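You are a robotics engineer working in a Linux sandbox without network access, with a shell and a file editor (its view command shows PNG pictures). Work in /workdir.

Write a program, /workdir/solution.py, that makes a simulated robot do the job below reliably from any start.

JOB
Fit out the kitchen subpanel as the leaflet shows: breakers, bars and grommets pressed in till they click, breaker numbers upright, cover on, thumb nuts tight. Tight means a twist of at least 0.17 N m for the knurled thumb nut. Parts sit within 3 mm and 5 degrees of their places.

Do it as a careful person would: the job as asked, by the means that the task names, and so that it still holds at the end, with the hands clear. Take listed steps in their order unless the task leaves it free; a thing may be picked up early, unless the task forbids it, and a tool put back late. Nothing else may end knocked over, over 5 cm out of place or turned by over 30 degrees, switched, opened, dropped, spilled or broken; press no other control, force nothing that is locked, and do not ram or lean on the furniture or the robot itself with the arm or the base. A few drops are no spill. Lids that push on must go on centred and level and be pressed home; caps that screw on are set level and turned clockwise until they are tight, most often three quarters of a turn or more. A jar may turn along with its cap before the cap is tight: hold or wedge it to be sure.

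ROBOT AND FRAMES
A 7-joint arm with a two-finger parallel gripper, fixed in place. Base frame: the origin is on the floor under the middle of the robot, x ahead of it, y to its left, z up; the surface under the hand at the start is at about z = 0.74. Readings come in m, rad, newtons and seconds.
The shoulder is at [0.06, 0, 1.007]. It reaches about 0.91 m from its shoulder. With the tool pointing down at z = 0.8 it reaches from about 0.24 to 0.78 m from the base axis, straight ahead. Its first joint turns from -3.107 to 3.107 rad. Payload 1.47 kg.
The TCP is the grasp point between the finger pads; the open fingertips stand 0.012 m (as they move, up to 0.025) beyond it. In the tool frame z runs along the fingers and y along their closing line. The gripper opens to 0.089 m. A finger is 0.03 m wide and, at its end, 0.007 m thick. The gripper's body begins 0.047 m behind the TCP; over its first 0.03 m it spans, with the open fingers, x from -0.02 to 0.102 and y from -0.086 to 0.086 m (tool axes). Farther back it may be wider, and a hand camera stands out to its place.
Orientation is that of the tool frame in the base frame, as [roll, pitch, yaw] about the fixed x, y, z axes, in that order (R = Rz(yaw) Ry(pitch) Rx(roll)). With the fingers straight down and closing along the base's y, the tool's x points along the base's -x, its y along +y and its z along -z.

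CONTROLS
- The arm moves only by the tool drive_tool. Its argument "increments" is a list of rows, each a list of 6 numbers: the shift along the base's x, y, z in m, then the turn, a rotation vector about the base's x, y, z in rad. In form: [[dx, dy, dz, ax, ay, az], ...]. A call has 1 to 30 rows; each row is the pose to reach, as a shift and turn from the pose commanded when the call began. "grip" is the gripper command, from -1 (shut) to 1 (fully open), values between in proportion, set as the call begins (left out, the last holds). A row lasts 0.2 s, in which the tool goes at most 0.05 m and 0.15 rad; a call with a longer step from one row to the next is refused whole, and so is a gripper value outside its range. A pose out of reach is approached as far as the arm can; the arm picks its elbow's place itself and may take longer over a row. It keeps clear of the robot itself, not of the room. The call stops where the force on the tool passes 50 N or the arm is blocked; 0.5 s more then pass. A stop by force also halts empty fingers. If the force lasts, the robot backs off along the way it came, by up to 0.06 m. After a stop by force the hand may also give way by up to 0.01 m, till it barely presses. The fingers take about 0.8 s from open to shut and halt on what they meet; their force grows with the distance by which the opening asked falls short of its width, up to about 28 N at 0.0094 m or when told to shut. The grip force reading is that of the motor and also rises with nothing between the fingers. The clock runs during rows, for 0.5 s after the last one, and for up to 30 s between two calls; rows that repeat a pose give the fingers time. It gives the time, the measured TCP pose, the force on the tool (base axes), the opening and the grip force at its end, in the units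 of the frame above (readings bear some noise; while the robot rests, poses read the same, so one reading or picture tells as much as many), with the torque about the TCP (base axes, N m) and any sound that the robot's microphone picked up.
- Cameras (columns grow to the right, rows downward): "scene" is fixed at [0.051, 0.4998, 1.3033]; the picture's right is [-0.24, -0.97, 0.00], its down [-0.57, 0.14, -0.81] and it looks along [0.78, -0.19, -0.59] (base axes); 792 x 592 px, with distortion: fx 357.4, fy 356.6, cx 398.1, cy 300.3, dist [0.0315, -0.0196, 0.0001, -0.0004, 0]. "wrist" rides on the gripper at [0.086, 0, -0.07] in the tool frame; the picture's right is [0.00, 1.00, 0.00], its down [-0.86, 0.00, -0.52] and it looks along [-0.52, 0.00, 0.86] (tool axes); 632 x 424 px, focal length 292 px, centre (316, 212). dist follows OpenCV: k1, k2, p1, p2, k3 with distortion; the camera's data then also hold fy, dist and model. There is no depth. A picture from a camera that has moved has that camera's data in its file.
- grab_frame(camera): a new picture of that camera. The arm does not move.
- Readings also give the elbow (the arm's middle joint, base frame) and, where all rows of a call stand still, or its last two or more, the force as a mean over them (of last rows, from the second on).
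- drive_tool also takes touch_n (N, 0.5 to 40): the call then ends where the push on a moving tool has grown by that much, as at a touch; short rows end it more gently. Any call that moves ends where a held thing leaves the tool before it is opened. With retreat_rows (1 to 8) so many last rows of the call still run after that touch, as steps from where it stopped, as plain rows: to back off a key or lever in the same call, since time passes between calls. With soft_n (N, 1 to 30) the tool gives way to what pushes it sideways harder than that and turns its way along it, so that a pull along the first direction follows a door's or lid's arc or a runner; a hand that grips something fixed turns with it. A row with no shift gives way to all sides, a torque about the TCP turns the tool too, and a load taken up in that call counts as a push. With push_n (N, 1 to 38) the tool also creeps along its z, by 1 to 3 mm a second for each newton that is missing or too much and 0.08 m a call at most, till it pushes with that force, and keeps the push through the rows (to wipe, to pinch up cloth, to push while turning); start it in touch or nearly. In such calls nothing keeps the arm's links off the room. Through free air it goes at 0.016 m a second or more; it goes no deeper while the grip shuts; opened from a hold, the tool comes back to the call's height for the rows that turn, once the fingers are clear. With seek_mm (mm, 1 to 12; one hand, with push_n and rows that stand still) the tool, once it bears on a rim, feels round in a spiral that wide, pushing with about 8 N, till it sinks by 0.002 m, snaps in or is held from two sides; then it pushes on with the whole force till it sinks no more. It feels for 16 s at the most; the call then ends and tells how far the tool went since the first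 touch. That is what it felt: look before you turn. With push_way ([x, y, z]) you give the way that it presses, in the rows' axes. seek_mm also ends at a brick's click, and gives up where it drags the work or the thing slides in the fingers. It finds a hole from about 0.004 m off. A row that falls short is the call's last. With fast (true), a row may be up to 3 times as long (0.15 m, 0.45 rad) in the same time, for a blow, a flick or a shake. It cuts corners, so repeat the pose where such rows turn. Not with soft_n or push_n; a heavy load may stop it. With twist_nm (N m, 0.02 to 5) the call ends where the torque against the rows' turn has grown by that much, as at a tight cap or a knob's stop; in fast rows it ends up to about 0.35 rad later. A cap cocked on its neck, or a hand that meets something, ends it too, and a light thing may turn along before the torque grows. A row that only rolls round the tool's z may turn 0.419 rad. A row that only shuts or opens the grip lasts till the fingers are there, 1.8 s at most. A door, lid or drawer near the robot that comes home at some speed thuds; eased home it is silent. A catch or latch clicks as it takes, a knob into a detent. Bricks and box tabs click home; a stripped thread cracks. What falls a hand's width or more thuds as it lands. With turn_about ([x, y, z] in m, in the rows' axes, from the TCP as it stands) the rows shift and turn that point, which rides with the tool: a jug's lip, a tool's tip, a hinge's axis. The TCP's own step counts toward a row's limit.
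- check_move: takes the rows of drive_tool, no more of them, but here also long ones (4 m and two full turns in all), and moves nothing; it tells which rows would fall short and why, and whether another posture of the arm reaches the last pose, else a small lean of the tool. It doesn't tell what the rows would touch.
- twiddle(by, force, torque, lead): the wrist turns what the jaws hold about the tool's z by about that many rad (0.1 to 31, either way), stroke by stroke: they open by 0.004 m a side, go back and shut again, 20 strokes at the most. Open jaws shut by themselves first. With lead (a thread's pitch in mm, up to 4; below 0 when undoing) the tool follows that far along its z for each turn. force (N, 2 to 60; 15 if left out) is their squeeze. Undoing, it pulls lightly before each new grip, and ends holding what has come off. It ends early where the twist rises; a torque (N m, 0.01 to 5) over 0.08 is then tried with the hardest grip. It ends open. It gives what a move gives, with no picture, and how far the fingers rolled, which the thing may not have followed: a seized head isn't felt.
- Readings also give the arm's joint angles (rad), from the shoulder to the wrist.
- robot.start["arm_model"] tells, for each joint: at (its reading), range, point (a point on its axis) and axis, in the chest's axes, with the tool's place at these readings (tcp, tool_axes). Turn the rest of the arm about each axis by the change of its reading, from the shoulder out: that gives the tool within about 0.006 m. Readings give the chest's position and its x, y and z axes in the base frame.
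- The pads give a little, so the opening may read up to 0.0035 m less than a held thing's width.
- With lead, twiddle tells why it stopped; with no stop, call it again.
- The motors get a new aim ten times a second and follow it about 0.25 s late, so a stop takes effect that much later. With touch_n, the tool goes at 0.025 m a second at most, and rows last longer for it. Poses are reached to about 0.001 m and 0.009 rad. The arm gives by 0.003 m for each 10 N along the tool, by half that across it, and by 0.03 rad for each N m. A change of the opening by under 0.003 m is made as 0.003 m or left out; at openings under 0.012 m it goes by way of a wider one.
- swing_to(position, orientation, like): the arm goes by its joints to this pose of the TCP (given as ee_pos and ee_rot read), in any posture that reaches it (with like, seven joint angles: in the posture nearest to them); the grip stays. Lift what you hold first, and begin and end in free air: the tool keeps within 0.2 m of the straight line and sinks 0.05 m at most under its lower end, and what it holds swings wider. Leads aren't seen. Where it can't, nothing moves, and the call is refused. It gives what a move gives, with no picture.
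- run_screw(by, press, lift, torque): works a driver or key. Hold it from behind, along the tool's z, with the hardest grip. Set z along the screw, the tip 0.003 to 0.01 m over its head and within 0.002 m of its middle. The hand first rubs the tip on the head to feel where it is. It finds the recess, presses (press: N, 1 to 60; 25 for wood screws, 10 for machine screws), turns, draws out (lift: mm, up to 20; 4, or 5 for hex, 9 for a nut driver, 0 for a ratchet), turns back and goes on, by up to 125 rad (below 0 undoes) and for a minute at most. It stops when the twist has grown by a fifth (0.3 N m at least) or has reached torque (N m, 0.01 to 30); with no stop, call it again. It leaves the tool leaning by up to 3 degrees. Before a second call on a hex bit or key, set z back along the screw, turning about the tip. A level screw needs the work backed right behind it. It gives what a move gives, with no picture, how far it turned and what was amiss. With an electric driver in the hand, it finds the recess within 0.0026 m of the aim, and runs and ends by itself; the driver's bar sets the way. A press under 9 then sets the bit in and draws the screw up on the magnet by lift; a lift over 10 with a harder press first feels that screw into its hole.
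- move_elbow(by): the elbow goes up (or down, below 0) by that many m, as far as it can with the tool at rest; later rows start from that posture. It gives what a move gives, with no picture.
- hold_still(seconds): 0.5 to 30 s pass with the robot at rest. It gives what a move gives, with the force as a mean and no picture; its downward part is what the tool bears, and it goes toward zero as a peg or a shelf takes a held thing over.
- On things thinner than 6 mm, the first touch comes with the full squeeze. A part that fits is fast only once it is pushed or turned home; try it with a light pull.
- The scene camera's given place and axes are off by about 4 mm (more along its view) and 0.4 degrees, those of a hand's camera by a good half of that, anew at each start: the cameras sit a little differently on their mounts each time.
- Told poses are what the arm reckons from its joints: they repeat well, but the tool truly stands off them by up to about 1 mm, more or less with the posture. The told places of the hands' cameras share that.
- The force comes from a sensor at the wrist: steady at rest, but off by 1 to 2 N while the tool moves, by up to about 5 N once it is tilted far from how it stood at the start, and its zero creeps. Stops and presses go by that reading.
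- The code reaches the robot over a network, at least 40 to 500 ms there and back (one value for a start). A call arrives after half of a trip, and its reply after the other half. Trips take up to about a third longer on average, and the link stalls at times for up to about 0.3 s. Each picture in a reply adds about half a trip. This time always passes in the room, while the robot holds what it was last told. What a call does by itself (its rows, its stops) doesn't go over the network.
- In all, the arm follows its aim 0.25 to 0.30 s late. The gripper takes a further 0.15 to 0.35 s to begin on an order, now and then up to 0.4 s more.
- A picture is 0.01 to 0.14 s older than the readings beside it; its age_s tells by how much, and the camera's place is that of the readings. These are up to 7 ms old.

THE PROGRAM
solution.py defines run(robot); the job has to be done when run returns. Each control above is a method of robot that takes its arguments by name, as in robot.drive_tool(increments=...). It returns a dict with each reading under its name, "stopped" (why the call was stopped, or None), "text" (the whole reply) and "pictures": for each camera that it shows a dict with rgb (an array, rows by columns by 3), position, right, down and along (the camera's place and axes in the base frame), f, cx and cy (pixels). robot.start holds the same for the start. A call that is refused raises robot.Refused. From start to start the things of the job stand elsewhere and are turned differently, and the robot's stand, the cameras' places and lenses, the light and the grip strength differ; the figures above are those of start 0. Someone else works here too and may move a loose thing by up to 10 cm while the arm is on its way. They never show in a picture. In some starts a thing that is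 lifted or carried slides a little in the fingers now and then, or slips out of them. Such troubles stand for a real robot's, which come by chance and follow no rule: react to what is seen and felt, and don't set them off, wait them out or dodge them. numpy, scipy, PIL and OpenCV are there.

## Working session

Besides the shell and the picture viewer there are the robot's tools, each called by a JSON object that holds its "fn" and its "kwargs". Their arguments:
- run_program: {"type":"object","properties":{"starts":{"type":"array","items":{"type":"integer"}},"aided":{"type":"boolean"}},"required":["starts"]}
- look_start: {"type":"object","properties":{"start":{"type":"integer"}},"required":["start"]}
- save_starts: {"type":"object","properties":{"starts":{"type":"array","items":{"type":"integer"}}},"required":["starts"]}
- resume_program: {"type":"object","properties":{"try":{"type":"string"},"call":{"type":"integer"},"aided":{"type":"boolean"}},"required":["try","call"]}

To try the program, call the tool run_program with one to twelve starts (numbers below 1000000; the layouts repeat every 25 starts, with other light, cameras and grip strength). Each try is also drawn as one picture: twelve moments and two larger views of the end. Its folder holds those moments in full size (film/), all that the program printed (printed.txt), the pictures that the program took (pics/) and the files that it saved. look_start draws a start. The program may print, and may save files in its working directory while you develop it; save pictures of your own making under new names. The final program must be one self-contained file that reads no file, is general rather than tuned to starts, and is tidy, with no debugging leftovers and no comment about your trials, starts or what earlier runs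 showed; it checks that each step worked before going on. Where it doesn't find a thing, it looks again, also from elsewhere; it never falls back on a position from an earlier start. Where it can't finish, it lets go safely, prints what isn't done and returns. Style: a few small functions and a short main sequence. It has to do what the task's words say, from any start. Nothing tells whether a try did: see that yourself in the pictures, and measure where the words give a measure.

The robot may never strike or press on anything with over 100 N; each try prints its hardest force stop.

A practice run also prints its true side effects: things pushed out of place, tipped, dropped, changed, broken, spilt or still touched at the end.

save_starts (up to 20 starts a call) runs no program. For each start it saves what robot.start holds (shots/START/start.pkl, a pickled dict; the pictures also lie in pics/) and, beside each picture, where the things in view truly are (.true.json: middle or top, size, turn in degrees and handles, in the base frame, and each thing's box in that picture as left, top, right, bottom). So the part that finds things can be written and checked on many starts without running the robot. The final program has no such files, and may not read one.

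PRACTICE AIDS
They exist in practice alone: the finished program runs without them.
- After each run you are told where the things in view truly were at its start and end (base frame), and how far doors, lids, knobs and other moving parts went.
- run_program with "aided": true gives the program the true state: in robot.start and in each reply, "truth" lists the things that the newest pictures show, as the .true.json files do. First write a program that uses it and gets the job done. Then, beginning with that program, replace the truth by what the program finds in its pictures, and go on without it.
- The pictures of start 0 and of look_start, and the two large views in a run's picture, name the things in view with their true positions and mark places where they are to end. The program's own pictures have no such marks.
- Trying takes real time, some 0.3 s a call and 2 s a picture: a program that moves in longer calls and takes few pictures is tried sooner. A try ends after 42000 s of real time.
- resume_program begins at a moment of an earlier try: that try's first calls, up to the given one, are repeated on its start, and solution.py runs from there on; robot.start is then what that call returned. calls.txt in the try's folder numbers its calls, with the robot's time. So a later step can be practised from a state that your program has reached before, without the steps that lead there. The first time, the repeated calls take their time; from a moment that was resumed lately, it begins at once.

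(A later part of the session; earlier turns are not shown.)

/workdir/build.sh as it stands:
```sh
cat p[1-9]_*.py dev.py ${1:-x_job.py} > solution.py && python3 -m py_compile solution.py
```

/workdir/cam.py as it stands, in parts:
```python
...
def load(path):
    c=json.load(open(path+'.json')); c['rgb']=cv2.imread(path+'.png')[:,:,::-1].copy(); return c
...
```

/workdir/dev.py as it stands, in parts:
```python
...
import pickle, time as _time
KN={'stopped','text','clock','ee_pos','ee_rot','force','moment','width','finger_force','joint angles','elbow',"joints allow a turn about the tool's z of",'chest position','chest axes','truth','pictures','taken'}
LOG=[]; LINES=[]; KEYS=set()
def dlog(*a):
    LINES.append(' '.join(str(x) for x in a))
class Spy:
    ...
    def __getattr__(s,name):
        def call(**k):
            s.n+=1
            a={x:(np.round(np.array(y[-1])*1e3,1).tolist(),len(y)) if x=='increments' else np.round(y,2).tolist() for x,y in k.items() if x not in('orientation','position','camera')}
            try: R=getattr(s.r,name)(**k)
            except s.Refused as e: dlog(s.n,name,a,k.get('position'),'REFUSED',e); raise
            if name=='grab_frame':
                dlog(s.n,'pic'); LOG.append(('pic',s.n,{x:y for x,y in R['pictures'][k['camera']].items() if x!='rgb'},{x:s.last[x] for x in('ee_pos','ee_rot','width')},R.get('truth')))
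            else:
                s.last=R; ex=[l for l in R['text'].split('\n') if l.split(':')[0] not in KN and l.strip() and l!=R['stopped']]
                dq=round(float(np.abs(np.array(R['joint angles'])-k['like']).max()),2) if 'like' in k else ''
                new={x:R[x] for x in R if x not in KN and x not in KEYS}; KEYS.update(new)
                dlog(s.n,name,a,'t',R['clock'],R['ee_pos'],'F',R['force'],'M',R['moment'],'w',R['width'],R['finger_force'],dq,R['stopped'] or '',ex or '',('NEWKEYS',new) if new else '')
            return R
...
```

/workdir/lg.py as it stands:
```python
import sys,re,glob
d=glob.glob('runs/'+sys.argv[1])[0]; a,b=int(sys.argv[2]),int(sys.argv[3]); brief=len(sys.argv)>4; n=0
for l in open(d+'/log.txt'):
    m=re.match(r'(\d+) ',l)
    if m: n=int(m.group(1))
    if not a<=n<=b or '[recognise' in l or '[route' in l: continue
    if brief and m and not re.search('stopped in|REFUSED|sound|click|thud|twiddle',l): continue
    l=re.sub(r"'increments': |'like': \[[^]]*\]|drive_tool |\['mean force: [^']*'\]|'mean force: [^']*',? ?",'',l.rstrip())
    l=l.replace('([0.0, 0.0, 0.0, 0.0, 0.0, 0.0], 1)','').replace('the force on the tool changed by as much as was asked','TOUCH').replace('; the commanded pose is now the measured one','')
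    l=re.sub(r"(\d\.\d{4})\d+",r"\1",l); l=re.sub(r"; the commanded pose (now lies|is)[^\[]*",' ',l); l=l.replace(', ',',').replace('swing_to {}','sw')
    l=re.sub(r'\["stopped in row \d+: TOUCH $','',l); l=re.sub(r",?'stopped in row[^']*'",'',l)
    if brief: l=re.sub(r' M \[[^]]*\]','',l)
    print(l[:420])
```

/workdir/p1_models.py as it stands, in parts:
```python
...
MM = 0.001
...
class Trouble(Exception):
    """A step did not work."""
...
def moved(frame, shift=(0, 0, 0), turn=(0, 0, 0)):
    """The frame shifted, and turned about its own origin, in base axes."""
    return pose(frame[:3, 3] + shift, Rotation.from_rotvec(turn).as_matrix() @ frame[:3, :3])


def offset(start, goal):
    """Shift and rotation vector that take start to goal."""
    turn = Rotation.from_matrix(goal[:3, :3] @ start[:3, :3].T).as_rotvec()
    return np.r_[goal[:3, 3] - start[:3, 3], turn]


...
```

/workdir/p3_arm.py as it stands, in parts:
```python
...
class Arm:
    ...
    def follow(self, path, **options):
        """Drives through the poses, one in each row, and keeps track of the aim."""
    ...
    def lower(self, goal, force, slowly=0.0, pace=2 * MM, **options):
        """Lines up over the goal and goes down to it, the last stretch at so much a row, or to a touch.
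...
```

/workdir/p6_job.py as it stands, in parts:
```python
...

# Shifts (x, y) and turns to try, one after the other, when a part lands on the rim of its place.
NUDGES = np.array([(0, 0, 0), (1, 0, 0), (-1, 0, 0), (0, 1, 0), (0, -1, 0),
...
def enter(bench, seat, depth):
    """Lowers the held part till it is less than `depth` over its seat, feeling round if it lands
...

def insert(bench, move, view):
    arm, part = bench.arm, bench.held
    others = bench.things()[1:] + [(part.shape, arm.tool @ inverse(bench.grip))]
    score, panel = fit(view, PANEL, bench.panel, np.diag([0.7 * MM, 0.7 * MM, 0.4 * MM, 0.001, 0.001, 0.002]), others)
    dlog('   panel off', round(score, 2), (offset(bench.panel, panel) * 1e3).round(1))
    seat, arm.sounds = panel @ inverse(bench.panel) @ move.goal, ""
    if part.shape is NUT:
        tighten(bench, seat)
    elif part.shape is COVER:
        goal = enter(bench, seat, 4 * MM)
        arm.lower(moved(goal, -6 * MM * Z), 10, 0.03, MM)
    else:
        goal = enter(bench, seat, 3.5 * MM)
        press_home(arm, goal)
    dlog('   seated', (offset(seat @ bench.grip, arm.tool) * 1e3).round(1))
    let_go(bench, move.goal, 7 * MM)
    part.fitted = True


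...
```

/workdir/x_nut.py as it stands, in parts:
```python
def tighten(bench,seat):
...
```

```bash
cd /workdir && cat p4_*.py p5_*.py
```

```text
# ---------------------------------------------------------------- knowing where things are

CAMERA = pose((0.086, 0, -0.07), Rotation.from_euler("zy", (np.pi / 2, -0.545)).as_matrix())
SURVEY = ((-0.28, -0.05), (-0.33, 0.2), (0.28, -0.05), (0.33, 0.2))
FAINT, SEEN, SURE = 0.4, 0.5, 0.66


def pointing_down(heading, tilt):
    """Tool axes with the camera facing the heading; a tilt of 0.545 makes it look straight down."""
    return pose(turn=Z * heading) @ pose(turn=Y * (np.pi + tilt))


class Bench:
    """The arm, what is known of the things round it, and the part in its hand."""

    def __init__(self, robot):
        self.robot, self.arm, self.parts = robot, Arm(robot), parts_in_order()
        self.panel = self.leaflet = self.tint = self.held = self.grip = None
        self.mount, self.shunned = np.eye(4), []

    def things(self, but=None, lost=False):
        """(shape, pose) of all that has been seen, and if asked of what has been lost since."""
        known = [(PANEL, self.panel), (LEAFLET, self.leaflet)]
        known += [(part.shape, part.frame) for part in self.parts
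                  if part not in (but, self.held) and (lost or not part.lost)]
        return [(shape, frame) for shape, frame in known if frame is not None]

    def obstacles(self, but=None):
        zones = [NEIGHBOURS] + [BEHIND_PANEL] * (self.leaflet is None)
        return self.things(but, lost=True) + [(zone, self.panel) for zone in zones]

    def loose_parts(self):
        return [part for part in self.parts if not part.fitted]

    def carried(self):
        """(shape, pose in the tool's frame) of the hand and of what it holds."""
        load = [(self.held.shape, inverse(self.grip))] if self.held else []
        return [(hand_shape(self.arm.opening), np.eye(4))] + load

    def travel(self, joints):
        for least in (0, 0.1, 0.2):
            with contextlib.suppress(Refusal):
                for via in self.arm.route(joints, self.carried(), self.obstacles() + [(LOW_LAYER, self.panel)], least):
                    self.arm.swing(via)
                return
        raise Trouble("the arm does not get there")

    def on_table(self, x, y, z=0.0):
        return apply(self.panel, np.array([[x, y, z]]))[0]

    def under(self, point):
        return np.r_[point[:2], self.panel[2, 3]]

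    def snap(self):
        picture = self.robot.grab_frame(camera="wrist")["pictures"]["wrist"]
        return View(picture, self.mount, (hand_shape(self.arm.opening), self.arm.tool), self.tint)

    def look(self, point, distance, tilt=0.545, heading=None):
        """A picture of the point, from as near to the wanted side as the arm gets."""
        front = np.arctan2(self.panel[1, 0], self.panel[0, 0])
        options = grid(np.arange(16) * np.pi / 8, [-0.25, 0, 0.25, 0.545, 0.8, 1.05], distance * np.array([1, 1.25]))
        tools = np.array([pointing_down(front + yaw, lean) for yaw, lean, _ in options])
        cameras = tools @ CAMERA
        tools[:, :3, 3] = point - options[:, 2:] * cameras[:, :3, 2] - cameras[:, :3, 3]
        joints, good = self.arm.solve(tools)
        good &= self.arm.gaps(joints, self.carried(), self.obstacles() + [(LOW_LAYER, self.panel)]).min(0) > 18 * MM
        cost = np.abs(joints - self.arm.joints).max(1) + 5 * np.abs(options[:, 1] - tilt) + 4 * options[:, 2] / distance
        if heading is not None:
            cost += 10 * np.abs(np.sin((options[:, 0] - heading) / 2))
        for goal in joints[good][np.argsort(cost[good])][:16:4]:
            with contextlib.suppress(Trouble):
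                self.travel(goal)
                break
        return self.snap()

    def find_panel(self):
        """Finds the panel from afar, makes sure of it from above and gives that view."""
        views = [View(picture, self.mount) for picture in self.robot.start["pictures"].values()]
        guesses = [glimpse_panel(view) for view in views]
        for azimuth in (0, 0.8, -0.8, 0):
            guesses.sort(key=lambda item: item[0])
            self.panel = guesses.pop()[1]
            view = self.look(self.on_table(0, 0.02), 0.37, heading=-np.pi / 2)
            frames = [moved(self.panel, turn=Z * yaw) for yaw in np.radians(np.arange(-9, 10, 3))]
            score, panel = best_of(confirm(view, PANEL, frame, (), 5 * MM, 0.03)
                                   for _, frame in match(view, PANEL, frames, 0.06, ())[:3])
            if score > SEEN:
                self.panel, self.tint = panel, tones(view.rgb)[1][1:]
                return view
            other = self.look(np.array([0.5 * np.cos(azimuth), 0.5 * np.sin(azimuth), TABLE]), 0.45)
            guesses += [glimpse_panel(view), glimpse_panel(other)]
        raise Trouble("the panel was not found")

    def find_leaflet(self, view):
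        frames = [self.panel @ pose(0.19 * Y, Z * yaw) @ pose(turn=-0.35 * X) for yaw in np.radians(np.arange(-16, 17, 2))]
        score, frame = best_of(confirm(view, LEAFLET, frame, self.things(), 6 * MM, 0.02)
                               for _, frame in match(view, LEAFLET, frames, 0.1, self.things())[:3])
        self.leaflet = frame if score > 0.3 else None

    def get_bearings(self):
        """Finds the panel, the leaflet and the parts, and how the camera sits on the hand."""
        self.arm.jaws(0)
        views = [self.find_panel()]
        self.find_leaflet(views[0])
        views += [self.look(self.on_table(0, 0, 0.03), 0.22, 0, heading) for heading in (np.pi, 0)]
        views += [self.look(self.on_table(*place), 0.37) for place in SURVEY]
        self.panel, self.mount = calibrate(views, self.panel)
        for view in views:
            view.mount(self.mount)
        self.take_stock(views)

    def take_stock(self, views):
        """Searches the views for the parts that are lost, or are not where the views should show them."""
        for part in [part for part in self.loose_parts() if not part.lost]:
            others, corners = self.things(part), apply(part.frame, part.shape.corners[0]) + 2 * MM * Z
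            scores = [confirm(view, part.shape, part.frame, others)[0]
                      for view in views if view.shown(corners, others).all()]
            part.lost = max(scores, default=1) < FAINT
        for part in sorted(self.loose_parts(), key=lambda part: (part.shape.key in (GREY, PALE), -part.shape.size)):
            if part.lost:
                self.search(part, views)

    def search(self, part, views):
        """Looks for the part in the views, among what no other thing accounts for."""
        others, shape = self.things(part), part.shape
        lift = 12 * MM * Z * (shape is COVER)
        seeds = [(strength, place, view) for view in views
                 for strength, place in blobs(view, shape, self.panel, others)]
        score, frame, tried = 0, None, []
        for _, place, view in sorted(seeds, key=lambda seed: -seed[0]):
            if score < SURE and len(tried) < 10 and sum(norm(place - other) < 0.025 for other in tried) < 3:
                tried.append(place)
                score, frame = best_of([(score, frame), recognise(view, shape, place + lift, 0.4 * shape.size, others)])
        if score > SEEN:
            part.frame, part.lost = frame, False

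    def find(self, part):
        """Looks near by, then all over the bench, from ever other sides, till the part is found."""
        places = [self.under(self.arm.tool[:3, 3])] + ([part.middle] if part.frame is not None else [])
        for place in places + [self.on_table(*place) for place in ((0, 0), *SURVEY)]:
            self.take_stock([self.look(place, 0.33, heading=self.arm.random.uniform(-np.pi, np.pi))])
            if not part.lost:
                return
        raise Trouble("it was not found")


# ---------------------------------------------------------------- choosing grips and places

HOVER, SLACK = 0.08, 13 * MM
LEANS = np.radians([0, 15, -15, 30, -30, 42, -42])
TURNING_LEANS = np.radians([27, 35, 45, 55, 63])


@dataclass
class Move:
    """A grip (the tool's pose in the part's frame), and the joint angles over it and over the goal."""
    part: Part
    grip: np.ndarray
    width: float
    cost: float
    start: np.ndarray
    goal: np.ndarray = None
    end: np.ndarray = None
    final: bool = False


def upward(frame):
    """The frame's axis that points up."""
    k = np.abs(frame[2, :3]).argmax()
    return np.eye(3)[k] * np.sign(frame[2, k])


def grip_poses(tips, closing, back, width):
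    """The tool's poses, with its camera on either side, when `back` points from the tips to the wrist."""
    return [pose(tips + back * reach_of_tips(width), np.column_stack([np.cross(back, y), y, -back]))
            for y in (closing, -closing)]


def headroom(shape, grips, width, up):
    """How far the hand's body stays over the surface that the shape rests on."""
    return (apply(grips, hand_shape(width).corners[8:].reshape(-1, 3)) @ up).min(1) - (shape.bounds @ up).min()


def grips_on(block, closing, up, target, width):
    """Grips on a block, with their costs, that lean towards the target or else to either side."""
    turning = up @ target == 0
    across = target if turning else np.cross(closing, up)
    for lean, aside in grid(TURNING_LEANS, [0]) if turning else grid(LEANS, [0, 7 * MM, -7 * MM]):
        back = np.cos(lean) * up + np.sin(lean) * across
        tips = block.mean(0) - 10 * MM * back + aside * across
        for floor in (up, target):
            lowest = tips @ floor - 15 * MM * abs(np.cross(closing, back) @ floor)
            tips = tips + floor * max(0, (block @ floor).min() + 2.5 * MM - lowest)
        if turning or abs((tips - block.mean(0)) @ across) < 10 * MM:
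            for grip in grip_poses(tips, closing, back, width):
                yield grip, 0.0 if turning else abs(lean) + 40 * abs(aside)


def grips_for(part, up, target):
    """(width, grips, costs) for taking the part from one axis up to another, or the same one.
    A small part may be taken askew, since the pads turn it their way."""
    skews = np.radians([0, 15, -15, 30, -30, 45] if part.shape.size < 0.05 and up @ target else [0])
    for (rank, block), axis, skew in itertools.product(enumerate(part.handles), np.eye(3), skews):
        closing = Rotation.from_rotvec(up * skew).apply(axis)
        width = (block[1] - block[0]) @ (axis if part.shape is NUT else np.abs(closing))
        if axis @ up or axis @ target or width > 0.078:
            continue
        grips, costs = map(np.array, zip(*grips_on(block, closing, up, target, width)))
        room = np.minimum(*(headroom(part.shape, grips, width, side) for side in (up, target)))
        fits = clearance(hand_shape(width + MM), grips, [(part.shape, np.eye(4))])[0] > 0.4 * MM
        keep = (fits | (part.shape is NUT)) & (room > 8 * MM)
        if keep.any():
            costs += 0.3 * rank + 0.02 / room + 2 * abs(skew) * (part.shape is not NUT)
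            yield width, grips[keep], costs[keep]


def next_up(up):
    """The axis to turn upward next, on the way to standing upright."""
    return Y if up[2] < 0 else Z


def onward_grips(part, up):
    """The grips that fit an upright part, or turn any other one."""
    if up[2] > 0:
        grips = np.array(grip_poses(part.tips, Y, Z, part.width))
        return [(part.width, part.shape.twins @ grips[0] if part.shape is NUT else grips, 0)]
    return list(grips_for(part, up, next_up(up)))


def rate(bench, tools, width, others, margin):
    """For tool poses: their cost (infinite if out of reach or not clear) and the joint angles over them."""
    hand = hand_shape(min(width + SLACK, WIDEST))
    raised = pose(HOVER * Z) @ tools
    gaps = np.min([clearance(shape, pose(height * Z) @ tools, others).min(0) for shape, height in
                   ((hand_shape(width), 0), (hand, 0), (hand, 0.02), (hand, 0.045), (hand_shape(WIDEST), HOVER))], 0)
    costs, joints = np.full(len(tools), np.inf), np.zeros((len(tools), 7))
    free = np.flatnonzero(gaps > margin)
    if len(free):
        low, reached = bench.arm.solve(tools[free])
        joints[free], also = bench.arm.solve(raised[free], low)
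        good = reached & also & (np.abs(joints[free] - low).max(1) < 0.6)
        good &= bench.arm.gaps(low, [], others + [(LOW_LAYER, bench.panel)]).min(0) > 10 * MM
        strain = np.maximum(0.35 - np.minimum(low - bench.arm.limits[:, 0], bench.arm.limits[:, 1] - low), 0).sum(1)
        strain += 3 * np.maximum(0.7 - low[:, 3], 0) + 0.4 * np.abs(low[:, 4])
        strain += sum(1.5 * (np.abs(joints[free] - shunned).max(1) < 0.2) for shunned in bench.shunned)
        costs[free] = np.where(good, strain + 0.012 / (gaps[free] + MM), np.inf)
    return costs, joints


def pickings(bench, grips, part, margin):
    """The ways to take the part by one of the grips, the best first."""
    moves = []
    for width, poses, extra in grips:
        costs, joints = rate(bench, part.frame @ poses, width, bench.obstacles(part), margin)
        costs += extra + 0.15 * np.abs(joints - bench.arm.joints).max(1)
        moves += [Move(part, grip, width, cost, start)
                  for grip, cost, start in zip(poses, costs, joints) if cost < np.inf]
    return sorted(moves, key=lambda move: move.cost)


def free_spots(bench, others):
    """A few places on the bench that are roomy and within easy reach."""
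    xs = np.r_[np.arange(-0.5, -0.43, 0.02), np.arange(-0.3, 0.43, 0.02)]
    places = apply(bench.panel, grid(xs, np.arange(-0.09, 0.25, 0.02), [0]))
    room = np.full(len(places), 0.1)
    for shape, frame in others:
        apart = np.abs(apply(inverse(frame), places + 10 * MM * Z)[:, None] - shape.centres) - shape.halves
        room = np.minimum(room, norm(np.maximum(apart, 0)).min(1))
    distance = norm((places - bench.arm.points[0])[:, :2])
    merit, spots = room - 0.3 * np.maximum(np.abs(distance - 0.5) - 0.08, 0), []
    for _ in range(6):
        spots.append(places[merit.argmax()])
        merit[norm(places - spots[-1]) < 0.06] = -1
    return spots


def find_spot(bench, move, up):
    """Gives the move a goal on the bench, with that axis up, from which the part can be taken on."""
    part, others, margin = move.part, bench.obstacles(move.part), 8 * MM
    goals = np.array([part.shape.resting(up, place, yaw) for place in free_spots(bench, others)
                      for yaw in np.arange(12) * np.pi / 6])
    costs, joints = rate(bench, goals @ move.grip, move.width, others, margin)
    costs[clearance(part.shape, goals, others).min(0) < 2 * margin] = np.inf
    costs += 0.15 * np.abs(joints - move.start).max(1) + norm(goals[:, :3, 3] - part.middle)
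    best = np.argsort(costs)[:min(16, np.isfinite(costs).sum())]
    onward = np.full(len(best), np.inf)
    for width, grips, extra in onward_grips(part, up) if len(best) else ():
        later = rate(bench, (goals[best, None] @ grips).reshape(-1, 4, 4), width, others, margin)[0]
        onward = np.minimum(onward, (later.reshape(len(best), -1) + extra).min(1))
    if np.isfinite(onward).any():
        k = best[np.argmin(costs[best] + onward)]
        move.goal, move.end = goals[k], joints[k]
        return move


def find_seat(bench, move):
    """Gives the move its goal in the panel."""
    goals = bench.panel @ move.part.seat @ move.part.shape.twins
    tools = goals @ move.grip
    joints, good = bench.arm.solve(pose(HOVER * Z) @ tools)
    costs = np.abs(joints[:, 6]) + 0.1 * np.abs(joints - move.start).max(1) + 99 * ~good
    if good.any():
        move.goal, move.end, move.final = goals[costs.argmin()], joints[costs.argmin()], True
        return move


def plan_shift(bench, part, margin):
    """A move that puts the part, as it lies, on a better spot."""
    up = upward(part.frame)
    for move in pickings(bench, grips_for(part, up, up), part, margin)[:4]:
        if find_spot(bench, move, up):
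            return move


def plan(bench, part):
    """The next move: into the panel, or upright, or else to make room for one of those."""
    up = upward(part.frame)
    for margin in (6 * MM, 3 * MM, 1 * MM):
        for move in pickings(bench, onward_grips(part, up), part, margin)[:4]:
            if find_seat(bench, move) if up[2] > 0 else find_spot(bench, move, next_up(up)):
                return move
        if move := plan_shift(bench, part, margin / 2):
            return move
    others = [other for other in bench.loose_parts() if other is not part and not other.lost]
    for other in sorted(others, key=lambda other: norm(other.middle - part.middle)):
        if norm(other.middle - part.middle) < 0.12 and (move := plan_shift(bench, other, 2 * MM)):
            return move
    raise Trouble("there is no way to take it")
```

```bash
cd /workdir && python3 lg.py 013_start10 12 24; cat runs/013_start10/printed.txt | head -20; cat sv.py
```

```text
12 sw t 21.9 [0.4658,-0.1022,1.0038] F [-0.1,0.0,0.0] M [0.02,-0.04,0.01] w 0.0 21.4 0.01
13 pic
14 sw t 24.7 [0.7069,-0.1401,1.0037] F [0.0,0.0,-0.1] M [0.02,-0.04,0.01] w 0.0 22.1 0.0
15 pic
   [calibrate 0.3s] (([540.7,204.2,740.2],[-90.1,0.1,-0.1]),[-0.18,1.01,-2.8,-2.26,0.96,0.11])
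   [search 0.3s] ('left red breaker',([-180.9,-32.7,12.0],[0.1,-45.0,-90.2]))
   [search 0.3s] ('blue breaker',([-378.9,-101.2,11.9],[179.9,-19.3,90.0]))
   [search 0.7s] ('right red breaker',([-97.4,-170.9,12.0],[0.2,-56.4,-90.2]))
   [search 0.9s] ('yellow breaker',([-259.1,-150.1,11.7],[179.9,29.0,89.9]))
   [search 0.3s] ('green bar',([242.0,183.6,6.9],[89.9,-36.2,90.0]))
   [search 0.2s] ('cover',([307.5,-51.3,12.3],[-175.2,-0.1,-0.1]))
   [search 0.4s] ('grey breaker',([-247.9,119.3,-0.1],[15.5,-0.1,-0.1]))
   [search 0.3s] ('white bar',([49.1,162.7,7.0],[-86.7,88.5,-86.8]))
   [search 0.7s] ('left grommet',([119.6,135.5,8.2],[89.9,-38.9,90.0]))
   [search 0.8s] ('right grommet',([331.4,143.8,8.2],[89.8,60.8,89.8]))
   [search 0.2s] ('left nut',([-318.9,48.2,0.1],[102.1,-0.1,-0.1]))
   [search 0.2s] ('right nut',([27.8,-118.8,0.1],[90.1,-0.1,-0.1]))
16 sw t 33.4 [0.5152,-0.1008,0.8631] F [0.0,0.1,0.0] M [-0.01,0.0,0.0] w 0.0 21.2 0.05
17 {,'grip': 1.0} t 35.3 [0.5153,-0.101,0.8631] F [0.0,0.1,-0.1] M [-0.01,0.0,0.0] w 0.0889 0.0   
18 pic
   [sight 0.2s] ('cover',([307.0,-51.5,13.2],[-175.1,-0.0,0.0]))
MOVE cover 12 1.5 True tilt 0
19 {([-0.2,0.4,-79.1,2.2,-1.1,1.5],4),'touch_n': 6,'grip': -0.44} t 40.1 [0.5147,-0.101,0.7839] F [0.1,-0.1,0.0] M [0.02,0.02,0.0] w 0.0253 0.0
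20 {,'grip': -1.0} t 41.9 [0.5093,-0.1029,0.7825] F [-0.2,-0.3,-0.4] M [0.12,-0.11,-0.01] w 0.0128 28.1  stopped in row 1: the force on the tool passed its limit at 50 N (the readings are from after the stop) ['stops so far: 1,the hardest at 50 N'] ('NEWKEYS',{'stops so far': '1,the hardest at 50 N': 'the force on the tool passed its limit at 50 N (the readings are from after the stop)'})
21 {([0.0,0.0,90.0,0.0,0.0,0.0],4)} t 43.4 [0.51,-0.102,0.8738] F [0.0,-0.2,-3.5] M [0.03,-0.08,-0.01] w 0.0128 28.3   ['stops so far: 1,the hardest at 50 N']
22 sw t 48.7 [0.5147,0.2043,0.9136] F [-0.1,-0.1,-3.7] M [0.02,0.05,-0.01] w 0.0128 27.7 0.09  ['stops so far: 1,the hardest at 50 N']
23 {} t 49.6 [0.5147,0.2042,0.9132] F [0.0,-0.1,-3.6] M [0.02,0.06,-0.01] w 0.0128 27.7   ['stops so far: 1,the hardest at 50 N']
24 pic
   gauge 0.74 [ 0.4  0.2 -1.6 -4.8  2.8 -1.3] 0.74 [ 0.4  0.2 -1.6 -4.7  2.7 -1.2]
   panel off 0.76 [-0.2 -0.4 -0.  -0.3  0.1  0.9]
from lib import *
o=[]
for a in sys.argv[1:]:
    d,i=a.split(':'); ids=[int(k) for k in i.split(',')]; V,L=run_views(glob.glob(f'runs/{d}')[0],only=ids)
    for k in ids:
        im=bgr(V[k],g=.7); cv2.putText(im,str(k),(5,20),0,.6,(0,255,0),2); o.append(im)
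sheet(o,3)
```

```bash
cd /workdir && python3 sv.py 013_start10:18,24 && python3 - <<'E'
import pickle,numpy as np
L=pickle.load(open('runs/013_start10/log.pkl','rb'))
for e in L:
    if e[0]=='pic' and e[1] in (13,15,18,24):
        print(e[1],e[3],[t for t in (e[4] or []) if 'cover' in str(t.get('name',''))] if isinstance(e[4],list) else str(e[4])[:1500])
E
```

```text
13 {'ee_pos': [0.4658, -0.1022, 1.0038], 'ee_rot': [-3.138, -0.541, 0.78], 'width': 0.0} [{'name': 'steel panel cover', 'centre': [0.489, -0.102, 0.764], 'size': [0.236, 0.186, 0.024], 'yaw': 95.0, 'tilt': 0, 'foot_top_z': [0.752, 0.776]}, {'name': 'chrome bell cover', 'centre': [0.45, -0.3, 0.758], 'size': [0.049, 0.049, 0.036], 'yaw': -90.0, 'tilt': 0, 'foot_top_z': [0.74, 0.776]}, {'name': 'chrome bell cover', 'centre': [0.54, -0.3, 0.758], 'size': [0.049, 0.049, 0.036], 'yaw': -90.0, 'tilt': 0, 'foot_top_z': [0.74, 0.776]}]
15 {'ee_pos': [0.7069, -0.1401, 1.0037], 'ee_rot': [-3.138, -0.545, 0.387], 'width': 0.0} [{'name': 'steel panel cover', 'centre': [0.489, -0.102, 0.764], 'size': [0.236, 0.186, 0.024], 'yaw': 95.0, 'tilt': 0, 'foot_top_z': [0.752, 0.776]}, {'name': 'chrome bell cover', 'centre': [0.54, -0.3, 0.758], 'size': [0.049, 0.049, 0.036], 'yaw': -90.0, 'tilt': 0, 'foot_top_z': [0.74, 0.776]}, {'name': 'chrome bell cover', 'centre': [0.45, -0.3, 0.758], 'size': [0.049, 0.049, 0.036], 'yaw': -90.0, 'tilt': 0, 'foot_top_z': [0.74, 0.776]}]
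18 {'ee_pos': [0.5153, -0.101, 0.8631], 'ee_rot': [-3.141, -0.002, 1.656], 'width': 0.0889} [{'name': 'steel panel cover', 'centre': [0.489, -0.102, 0.764], 'size': [0.236, 0.186, 0.024], 'yaw': 95.0, 'tilt': 0, 'foot_top_z': [0.752, 0.776]}, {'name': 'chrome bell cover', 'centre': [0.54, -0.3, 0.758], 'size': [0.049, 0.049, 0.036], 'yaw': -90.0, 'tilt': 0, 'foot_top_z': [0.74, 0.776]}, {'name': 'chrome bell cover', 'centre': [0.45, -0.3, 0.758], 'size': [0.049, 0.049, 0.036], 'yaw': -90.0, 'tilt': 0, 'foot_top_z': [0.74, 0.776]}]
24 {'ee_pos': [0.5147, 0.2042, 0.9132], 'ee_rot': [-3.141, -0.002, -1.574], 'width': 0.0128} [{'name': 'steel panel cover', 'centre': [0.54, 0.204, 0.895], 'size': [0.236, 0.186, 0.024], 'yaw': -90.0, 'tilt': 1, 'foot_top_z': [0.882, 0.908]}]
```

View /workdir/v/a.png

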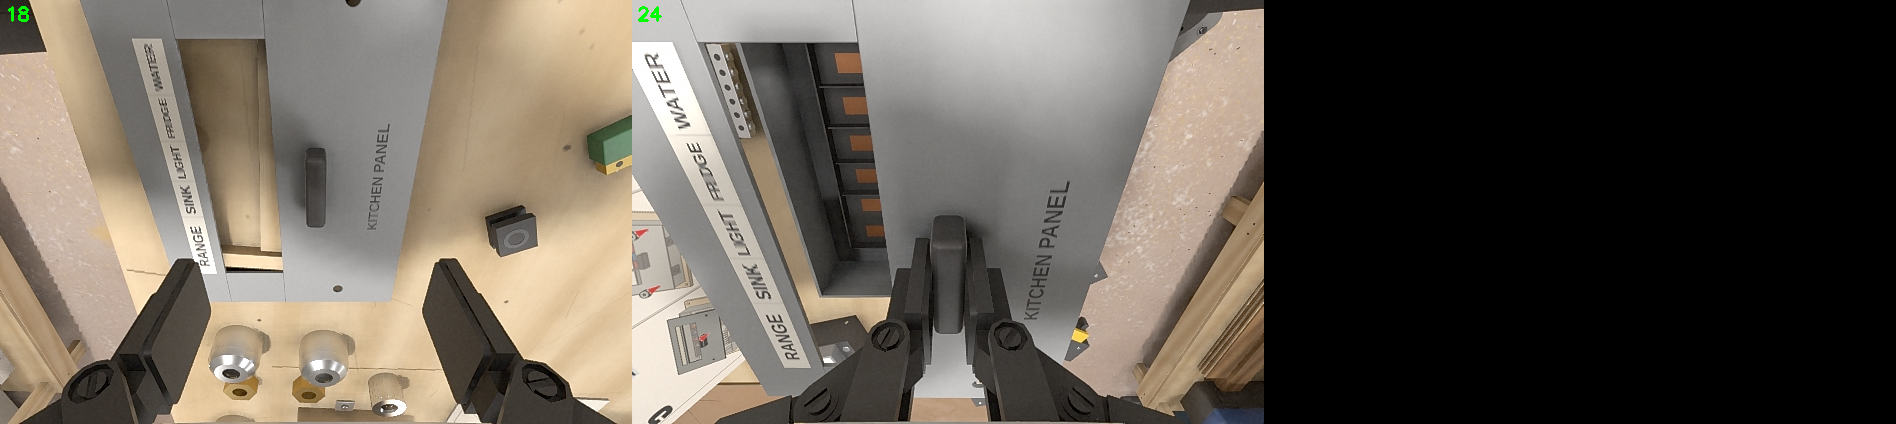

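```bash
cd /workdir && python3 lg.py 012_start10 16 24; for s in 15 16 17; do python3 lg.py 013_start$s 16 24 | grep -A3 "MOVE cover" | cut -c1-200; done; sed -n 17,23p runs/013_start10/calls.txt; ls runs/013_start10 runs/013_start10/film
```

```text
16 sw t 35.6 [0.5152,-0.101,0.8635] F [0.1,0.0,-0.1] M [0.01,0.01,-0.01] w 0.0 21.2 0.07
17 {,'grip': 1.0} t 37.5 [0.5161,-0.101,0.8639] F [-0.1,0.0,-0.1] M [0.0,-0.02,0.0] w 0.0889 0.0   
18 pic
   [sight 0.2s] ('cover',([306.8,-51.7,13.2],[-175.1,-0.1,0.0]))
MOVE cover 12 1.5 True tilt 0
19 {([-0.4,0.8,-79.2,1.7,0.5,0.5],4),'touch_n': 6,'grip': -0.44} t 42.3 [0.5149,-0.1004,0.7843] F [-0.2,0.0,-0.1] M [0.01,-0.03,0.0] w 0.0253 0.0
20 {,'grip': -1.0} t 43.6 [0.5148,-0.1004,0.7844] F [-0.4,0.1,0.0] M [-0.24,-0.01,-0.03] w 0.0128 28.4   
21 {([0.0,0.0,90.0,0.0,0.0,0.0],4)} t 45.2 [0.5152,-0.1001,0.8743] F [0.0,-0.1,-3.8] M [0.02,-0.08,0.0] w 0.0128 28.2
22 sw t 50.4 [0.5156,0.2046,0.913] F [0.0,-0.1,-3.6] M [0.02,0.06,0.0] w 0.0128 27.8 0.09
23 {} t 51.4 [0.5155,0.2043,0.9129] F [-0.1,-0.2,-3.4] M [0.03,0.04,0.0] w 0.0128 27.7   
24 pic
   gauge 0.75 [-0.4  0.3  0.1 -4.9  5.5  3.4] 0.75 [-0.3  0.2  0.5 -0.7  0.8 -0.3]
   panel off 0.74 [-0.1 -0.2  0.  -0.3  0.2  0.8]
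MOVE cover 12 1.7 True tilt 0
22 {([0.5,-0.1,-79.7,-3.6,1.1,-1.3],4),'touch_n': 6,'grip': -0.44} t 45.1 [0.3586,-0.2335,0.7827] F [0.6,0.0,0.6] M [-0.01,0.09,0.0] w 0.0253 0.1
23 {,'grip': -1.0} t 46.4 [0.3585,-0.2334,0.7828] F [0.5,-0.2,0.6] M [-0.01,0.12,0.0] w 0.0127 27.7   
24 {([0.0,0.0,90.0,0.0,0.0,0.0],4)} t 47.8 [0.3585,-0.2328,0.8726] F [0.5,0.1,-3.3] M [-0.04,0.13,0.01] w 0.0127 28.0
MOVE cover 12 1.6 True tilt 0
20 {([-0.2,-0.0,-79.2,-1.7,-4.5,-1.3],4),'touch_n': 6,'grip': -0.44} t 41.5 [0.4101,-0.0843,0.7849] F [0.1,0.2,-0.1] M [-0.03,0.01,0.0] w 0.0248 0.2
21 {,'grip': -1.0} t 43.0 [0.4099,-0.0843,0.7848] F [-0.4,0.6,0.0] M [0.2,0.05,0.05] w 0.0128 27.8   
22 {([0.0,0.0,90.0,0.0,0.0,0.0],4)} t 44.4 [0.4097,-0.0836,0.8751] F [-0.2,0.1,-3.4] M [-0.03,0.03,0.0] w 0.0128 28.3
MOVE cover 12 1.5 True tilt 0
20 {([0.4,-0.1,-79.2,0.9,2.7,1.3],4),'touch_n': 6,'grip': -0.44} t 45.8 [0.4194,0.16,0.7844] F [0.1,-0.1,0.5] M [0.01,0.01,0.0] w 0.0244 0.0
21 {,'grip': -1.0} t 47.2 [0.4193,0.1599,0.7844] F [-0.4,-0.2,0.8] M [0.0,-0.05,0.04] w 0.0128 27.8   
22 {([0.0,0.0,90.0,0.0,0.0,0.0],4)} t 48.8 [0.4189,0.16,0.8746] F [0.4,0.0,-3.9] M [-0.05,0.1,0.01] w 0.0128 27.9
17 35.3 s drive_tool
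18 35.5 s grab_frame
19 40.1 s drive_tool
20 41.9 s drive_tool
21 43.4 s drive_tool
22 48.7 s swing_to
23 49.6 s drive_tool
runs/013_start10:
calls.txt
film
film.png
log.pkl
log.txt
pics
printed.txt
solution.py

runs/013_start10/film:
00_0s.png
01_14s.png
02_40s.png
03_58s.png
04_75s.png
05_88s.png
06_104s.png
07_142s.png
08_231s.png
09_261s.png
10_313s.png
11_349s.png
```

View /workdir/runs/013_start10/film/02_40s.png

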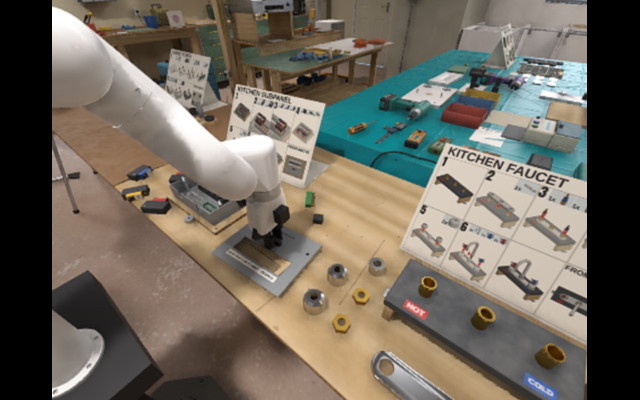

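```bash
cd /workdir && grep -E "^(19|20|21) " runs/013_start10/log.txt; grep -l "passed its limit" runs/*/log.txt; python3 - <<'E'
import pickle,numpy as np
L=pickle.load(open('runs/013_start10/log.pkl','rb'))
for e in L:
    if e[0]=='pic' and e[1] in (18,):
        print(e[2])
E
```

```text
19 drive_tool {'increments': ([-0.2, 0.4, -79.1, 2.2, -1.1, 1.5], 4), 'touch_n': 6, 'grip': -0.44} t 40.1 [0.5147, -0.101, 0.7839] F [0.1, -0.1, 0.0] M [0.02, 0.02, 0.0] w 0.0253 0.0    
20 drive_tool {'increments': ([0.0, 0.0, 0.0, 0.0, 0.0, 0.0], 1), 'grip': -1.0} t 41.9 [0.5093, -0.1029, 0.7825] F [-0.2, -0.3, -0.4] M [0.12, -0.11, -0.01] w 0.0128 28.1  stopped in row 1: the force on the tool passed its limit at 50 N (the readings are from after the stop); the commanded pose is now the measured one ['mean force: [-0.52, -0.11, 0.65]', 'stops so far: 1, the hardest at 50 N'] ('NEWKEYS', {'stops so far': '1, the hardest at 50 N', 'stopped in row 1': 'the force on the tool passed its limit at 50 N (the readings are from after the stop); the commanded pose is now the measured one'})
21 drive_tool {'increments': ([0.0, 0.0, 90.0, 0.0, 0.0, 0.0], 4)} t 43.4 [0.51, -0.102, 0.8738] F [0.0, -0.2, -3.5] M [0.03, -0.08, -0.01] w 0.0128 28.3   ['stops so far: 1, the hardest at 50 N'] 
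runs/013_start10/log.txt
{'position': array([ 0.508 , -0.0159,  0.9336]), 'right': array([9.965e-01, 8.390e-02, 2.000e-04]), 'down': array([ 0.0718, -0.8543,  0.5149]), 'along': array([ 0.0434, -0.5131, -0.8573]), 'f': 292.2, 'cx': 316.0, 'cy': 212.0, 'age_s': 0.043}
```

```bash
cd /workdir && for s in 10 15 16 17; do grep -A1 -E "twiddle" runs/013_start$s/log.txt | grep -v "^--" | sed -e 's/NEWKEYS.*//' | cut -c1-420; echo; done
```

```text
55 twiddle {'by': 7.0, 'force': 20, 'torque': 0.22, 'lead': 1.0} t 141.8 [0.4955, 0.3066, 0.8394] F [-0.1, -0.4, -0.3] M [0.05, -0.01, 0.0] w 0.0407 0.0   ['mean force: [-0.1, -0.23, -0.28]', 'stops so far: 1, the hardest at 50 N', 'fingers rolled: 6.999', 'strokes: 4'] ('
   at [ 3.00e-01  5.00e-01  6.20e+00  1.40e+00 -1.60e+00 -7.24e+02] j7 0.82
57 twiddle {'by': 7.0, 'force': 20, 'torque': 0.22, 'lead': 1.0} t 172.3 [0.4953, 0.3069, 0.8384] F [0.0, -0.2, -0.3] M [0.03, 0.01, -0.01] w 0.0407 0.2   ['mean force: [0.04, -0.17, -0.25]', 'stops so far: 1, the hardest at 50 N', 'fingers rolled: 6.999', 'strokes: 4'] 
   at [ 1.000e-01  8.000e-01  5.200e+00  5.100e+00 -3.000e+00 -1.441e+03] j7 1.473
59 twiddle {'by': 7.0, 'force': 20, 'torque': 0.22, 'lead': 1.0} t 202.0 [0.4954, 0.3066, 0.837] F [0.2, -0.2, -0.5] M [0.03, 0.03, -0.01] w 0.0407 0.0   ['mean force: [-0.1, 0.0, -0.39]', 'stops so far: 1, the hardest at 50 N', 'fingers rolled: 6.999', 'strokes: 4'] 
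   at [ 2.0000e-01  5.0000e-01  3.8000e+00  1.0600e+01 -6.3000e+00 -2.1569e+03] j7 2.161
61 twiddle {'by': 7.0, 'force': 20, 'torque': 0.22, 'lead': 1.0} t 230.9 [0.4955, 0.3067, 0.8356] F [0.1, -0.1, -0.5] M [0.01, 0.01, 0.0] w 0.0407 0.0   ['mean force: [0.0, 0.02, -0.44]', 'stops so far: 1, the hardest at 50 N', 'fingers rolled: 6.999', 'strokes: 3'] 
   at [ 3.0000e-01  6.0000e-01  2.4000e+00  1.5800e+01 -8.1000e+00 -2.8709e+03] j7 2.831

44 twiddle {'by': 7.0, 'force': 20, 'torque': 0.22, 'lead': 1.0} t 118.2 [0.3953, 0.157, 0.8387] F [0.3, -0.1, 0.3] M [0.02, 0.04, 0.01] w 0.0409 0.0   ['mean force: [0.34, -0.32, 0.18]', 'fingers rolled: 6.999', 'strokes: 4'] ('
   at [   2.     0.9    6.1   -4.5   -6.5 -713.5] j7 0.625
46 twiddle {'by': 7.0, 'force': 20, 'torque': 0.22, 'lead': 1.0} t 148.6 [0.3947, 0.1572, 0.8375] F [0.5, -0.1, 0.3] M [0.01, 0.07, 0.01] w 0.0409 0.1   ['mean force: [0.56, -0.24, 0.42]', 'fingers rolled: 6.999', 'strokes: 4'] 
   at [ 1.4000e+00  1.1000e+00  4.9000e+00 -8.5000e+00 -6.7000e+00 -1.4335e+03] j7 1.335
48 twiddle {'by': 7.0, 'force': 20, 'torque': 0.22, 'lead': 1.0} t 177.5 [0.395, 0.1565, 0.8368] F [0.2, -0.2, -0.2] M [0.03, 0.04, 0.0] w 0.0409 0.0   ['mean force: [0.34, -0.16, -0.19]', 'fingers rolled: 6.999', 'strokes: 3'] 
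   at [ 1.7000e+00  4.0000e-01  4.2000e+00 -1.3900e+01 -1.2300e+01 -2.1525e+03] j7 2.042
50 twiddle {'by': 7.0, 'force': 20, 'torque': 0.22, 'lead': 1.0} t 216.1 [0.3947, 0.1575, 0.8364] F [0.7, -0.4, -0.1] M [0.05, 0.11, 0.0] w 0.0405 0.0   ['mean force: [0.7, -0.47, -0.05]', 'fingers rolled: 6.999', 'strokes: 4'] 
   at [  1.4   1.4   3.8 -16.6  -7.1 258.5] j7 -0.335

42 twiddle {'by': 7.0, 'force': 20, 'torque': 0.22, 'lead': 1.0} t 113.8 [0.446, 0.3067, 0.8406] F [0.2, 0.3, -0.2] M [-0.05, 0.02, 0.01] w 0.04 0.1   ['mean force: [0.26, 0.16, -0.2]', 'fingers rolled: 6.999', 'strokes: 4'] ('
   at [ 2.000e-01  3.000e-01  7.200e+00  1.600e+00 -8.800e+00 -7.183e+02] j7 0.899
44 twiddle {'by': 7.0, 'force': 20, 'torque': 0.22, 'lead': 1.0} t 143.9 [0.4457, 0.3068, 0.8399] F [0.3, 0.2, -0.5] M [-0.03, 0.04, 0.0] w 0.0392 0.0   ['mean force: [0.3, 0.17, -0.39]', 'fingers rolled: 6.999', 'strokes: 4'] 
   at [-1.0000e-01  4.0000e-01  6.5000e+00 -3.2000e+00 -5.7000e+00 -1.4383e+03] j7 1.609
46 twiddle {'by': 7.0, 'force': 20, 'torque': 0.22, 'lead': 1.0} t 173.1 [0.4451, 0.3067, 0.8387] F [0.4, 0.0, -0.4] M [-0.01, 0.06, 0.01] w 0.0384 0.1   ['mean force: [0.54, 0.0, -0.94]', 'fingers rolled: 6.999', 'strokes: 3'] 
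   at [-7.0000e-01  3.0000e-01  5.3000e+00 -7.5000e+00 -7.0000e-01 -2.1604e+03] j7 2.307
48 twiddle {'by': 7.0, 'force': 20, 'torque': 0.22, 'lead': 1.0} t 210.4 [0.4466, 0.3068, 0.8378] F [0.3, -0.1, -0.1] M [0.02, 0.05, -0.01] w 0.0384 0.0   ['mean force: [0.15, 0.25, -0.19]', 'fingers rolled: 6.999', 'strokes: 4'] 
   at [  0.8   0.4   4.4 -13.3   2.7 263.7] j7 -0.021

42 twiddle {'by': 7.0, 'force': 20, 'torque': 0.22, 'lead': 1.0} t 121.0 [0.1679, 0.4606, 0.8419] F [0.1, -0.2, -0.3] M [0.03, 0.01, 0.01] w 0.0404 0.2   ['mean force: [0.26, 0.55, -0.23]', 'fingers rolled: 6.999', 'strokes: 4'] ('
   at [ 2.000e-01 -0.000e+00  7.600e+00  5.800e+00 -9.300e+00 -7.219e+02] j7 0.815
44 twiddle {'by': 7.0, 'force': 20, 'torque': 0.22, 'lead': 1.0} t 151.8 [0.1682, 0.461, 0.8404] F [0.0, -0.1, -0.2] M [0.01, -0.01, 0.01] w 0.0404 0.1   ['mean force: [0.07, -0.11, -0.12]', 'fingers rolled: 6.999', 'strokes: 4'] 
   at [ 5.0000e-01  4.0000e-01  6.1000e+00  5.8000e+00 -2.5000e+00 -1.4368e+03] j7 1.543
46 twiddle {'by': 7.0, 'force': 20, 'torque': 0.22, 'lead': 1.0} t 181.4 [0.168, 0.461, 0.8397] F [-0.2, -0.1, -0.1] M [0.01, -0.04, 0.0] w 0.0384 0.1   ['mean force: [-0.19, 0.12, -0.2]', 'fingers rolled: 6.999', 'strokes: 3'] 
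   at [ 3.0000e-01  4.0000e-01  5.4000e+00  1.0200e+01  0.0000e+00 -2.1558e+03] j7 2.264
48 twiddle {'by': 7.0, 'force': 20, 'torque': 0.22, 'lead': 1.0} t 221.0 [0.1679, 0.4611, 0.8395] F [0.0, -0.1, -0.3] M [0.0, -0.01, 0.01] w 0.0384 0.1   ['mean force: [-0.08, -0.1, -0.41]', 'fingers rolled: 6.999', 'strokes: 4'] 
   at [ 2.000e-01  5.000e-01  5.200e+00 -6.300e+00 -8.400e+00  2.611e+02] j7 -0.072
```

```bash
cd /workdir && python3 - <<'E'
s=open('p6_job.py').read()
s=s.replace('''def insert(bench, move, view):''','''def tighten(bench, goal):
    """Screws the held nut down its stud, with the hand set true over it after every two turns."""
    arm = bench.arm
    height = arm.lower(moved(goal, -2 * MM * Z), 6, 0.03, MM) - 2 * MM
    for _ in range(7):
        reply = arm.call("twiddle", by=4 * np.pi, force=20, torque=TIGHT, lead=PITCH / MM)
        arm.aim = arm.tool
        height -= PITCH * float(reply["fingers rolled"]) / (2 * np.pi)
        dlog('   height', round(height * 1e3, 1), (offset(goal, arm.tool) * 1e3).round(1), repr(reply["text"]) if reply["stopped"] else '')
        if reply["stopped"]:
            return
        roll = offset(goal, arm.tool)[5]
        arm.follow([moved(goal, max(height, 0) * Z, roll * Z)] * 2)
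    raise Trouble("it does not come tight")


def insert(bench, move, view):''')
s=s.replace("        tighten(bench, seat)\n","        tighten(bench, enter(bench, seat, 10.5 * MM))\n")
s=s.replace('''# Shifts (x, y) and turns''','''TIGHT, PITCH = 0.24, 1 * MM
# Shifts (x, y) and turns''')
open('p6_job.py','w').write(s)
d=open('dev.py').read()
d=d.replace("'truth','pictures','taken'}","'truth','pictures','taken','stops so far','mean force'}")
d=d.replace("""                new={x:R[x] for x in R if x not in KN and x not in KEYS}; KEYS.update(new)
""","")
d=d.replace(""",ex or '',('NEWKEYS',new) if new else '')""",""",[e for e in ex if not e.startswith('stopped in')] or '')""")
open('dev.py','w').write(d)
E
grep -n "fingers rolled" runs/013_start10/log.txt | head -1 | sed -e 's/.*NEWKEYS//' ; sh build.sh && echo ok
```

```text
', {'fingers rolled': 6.999, 'strokes': 4})
ok
```

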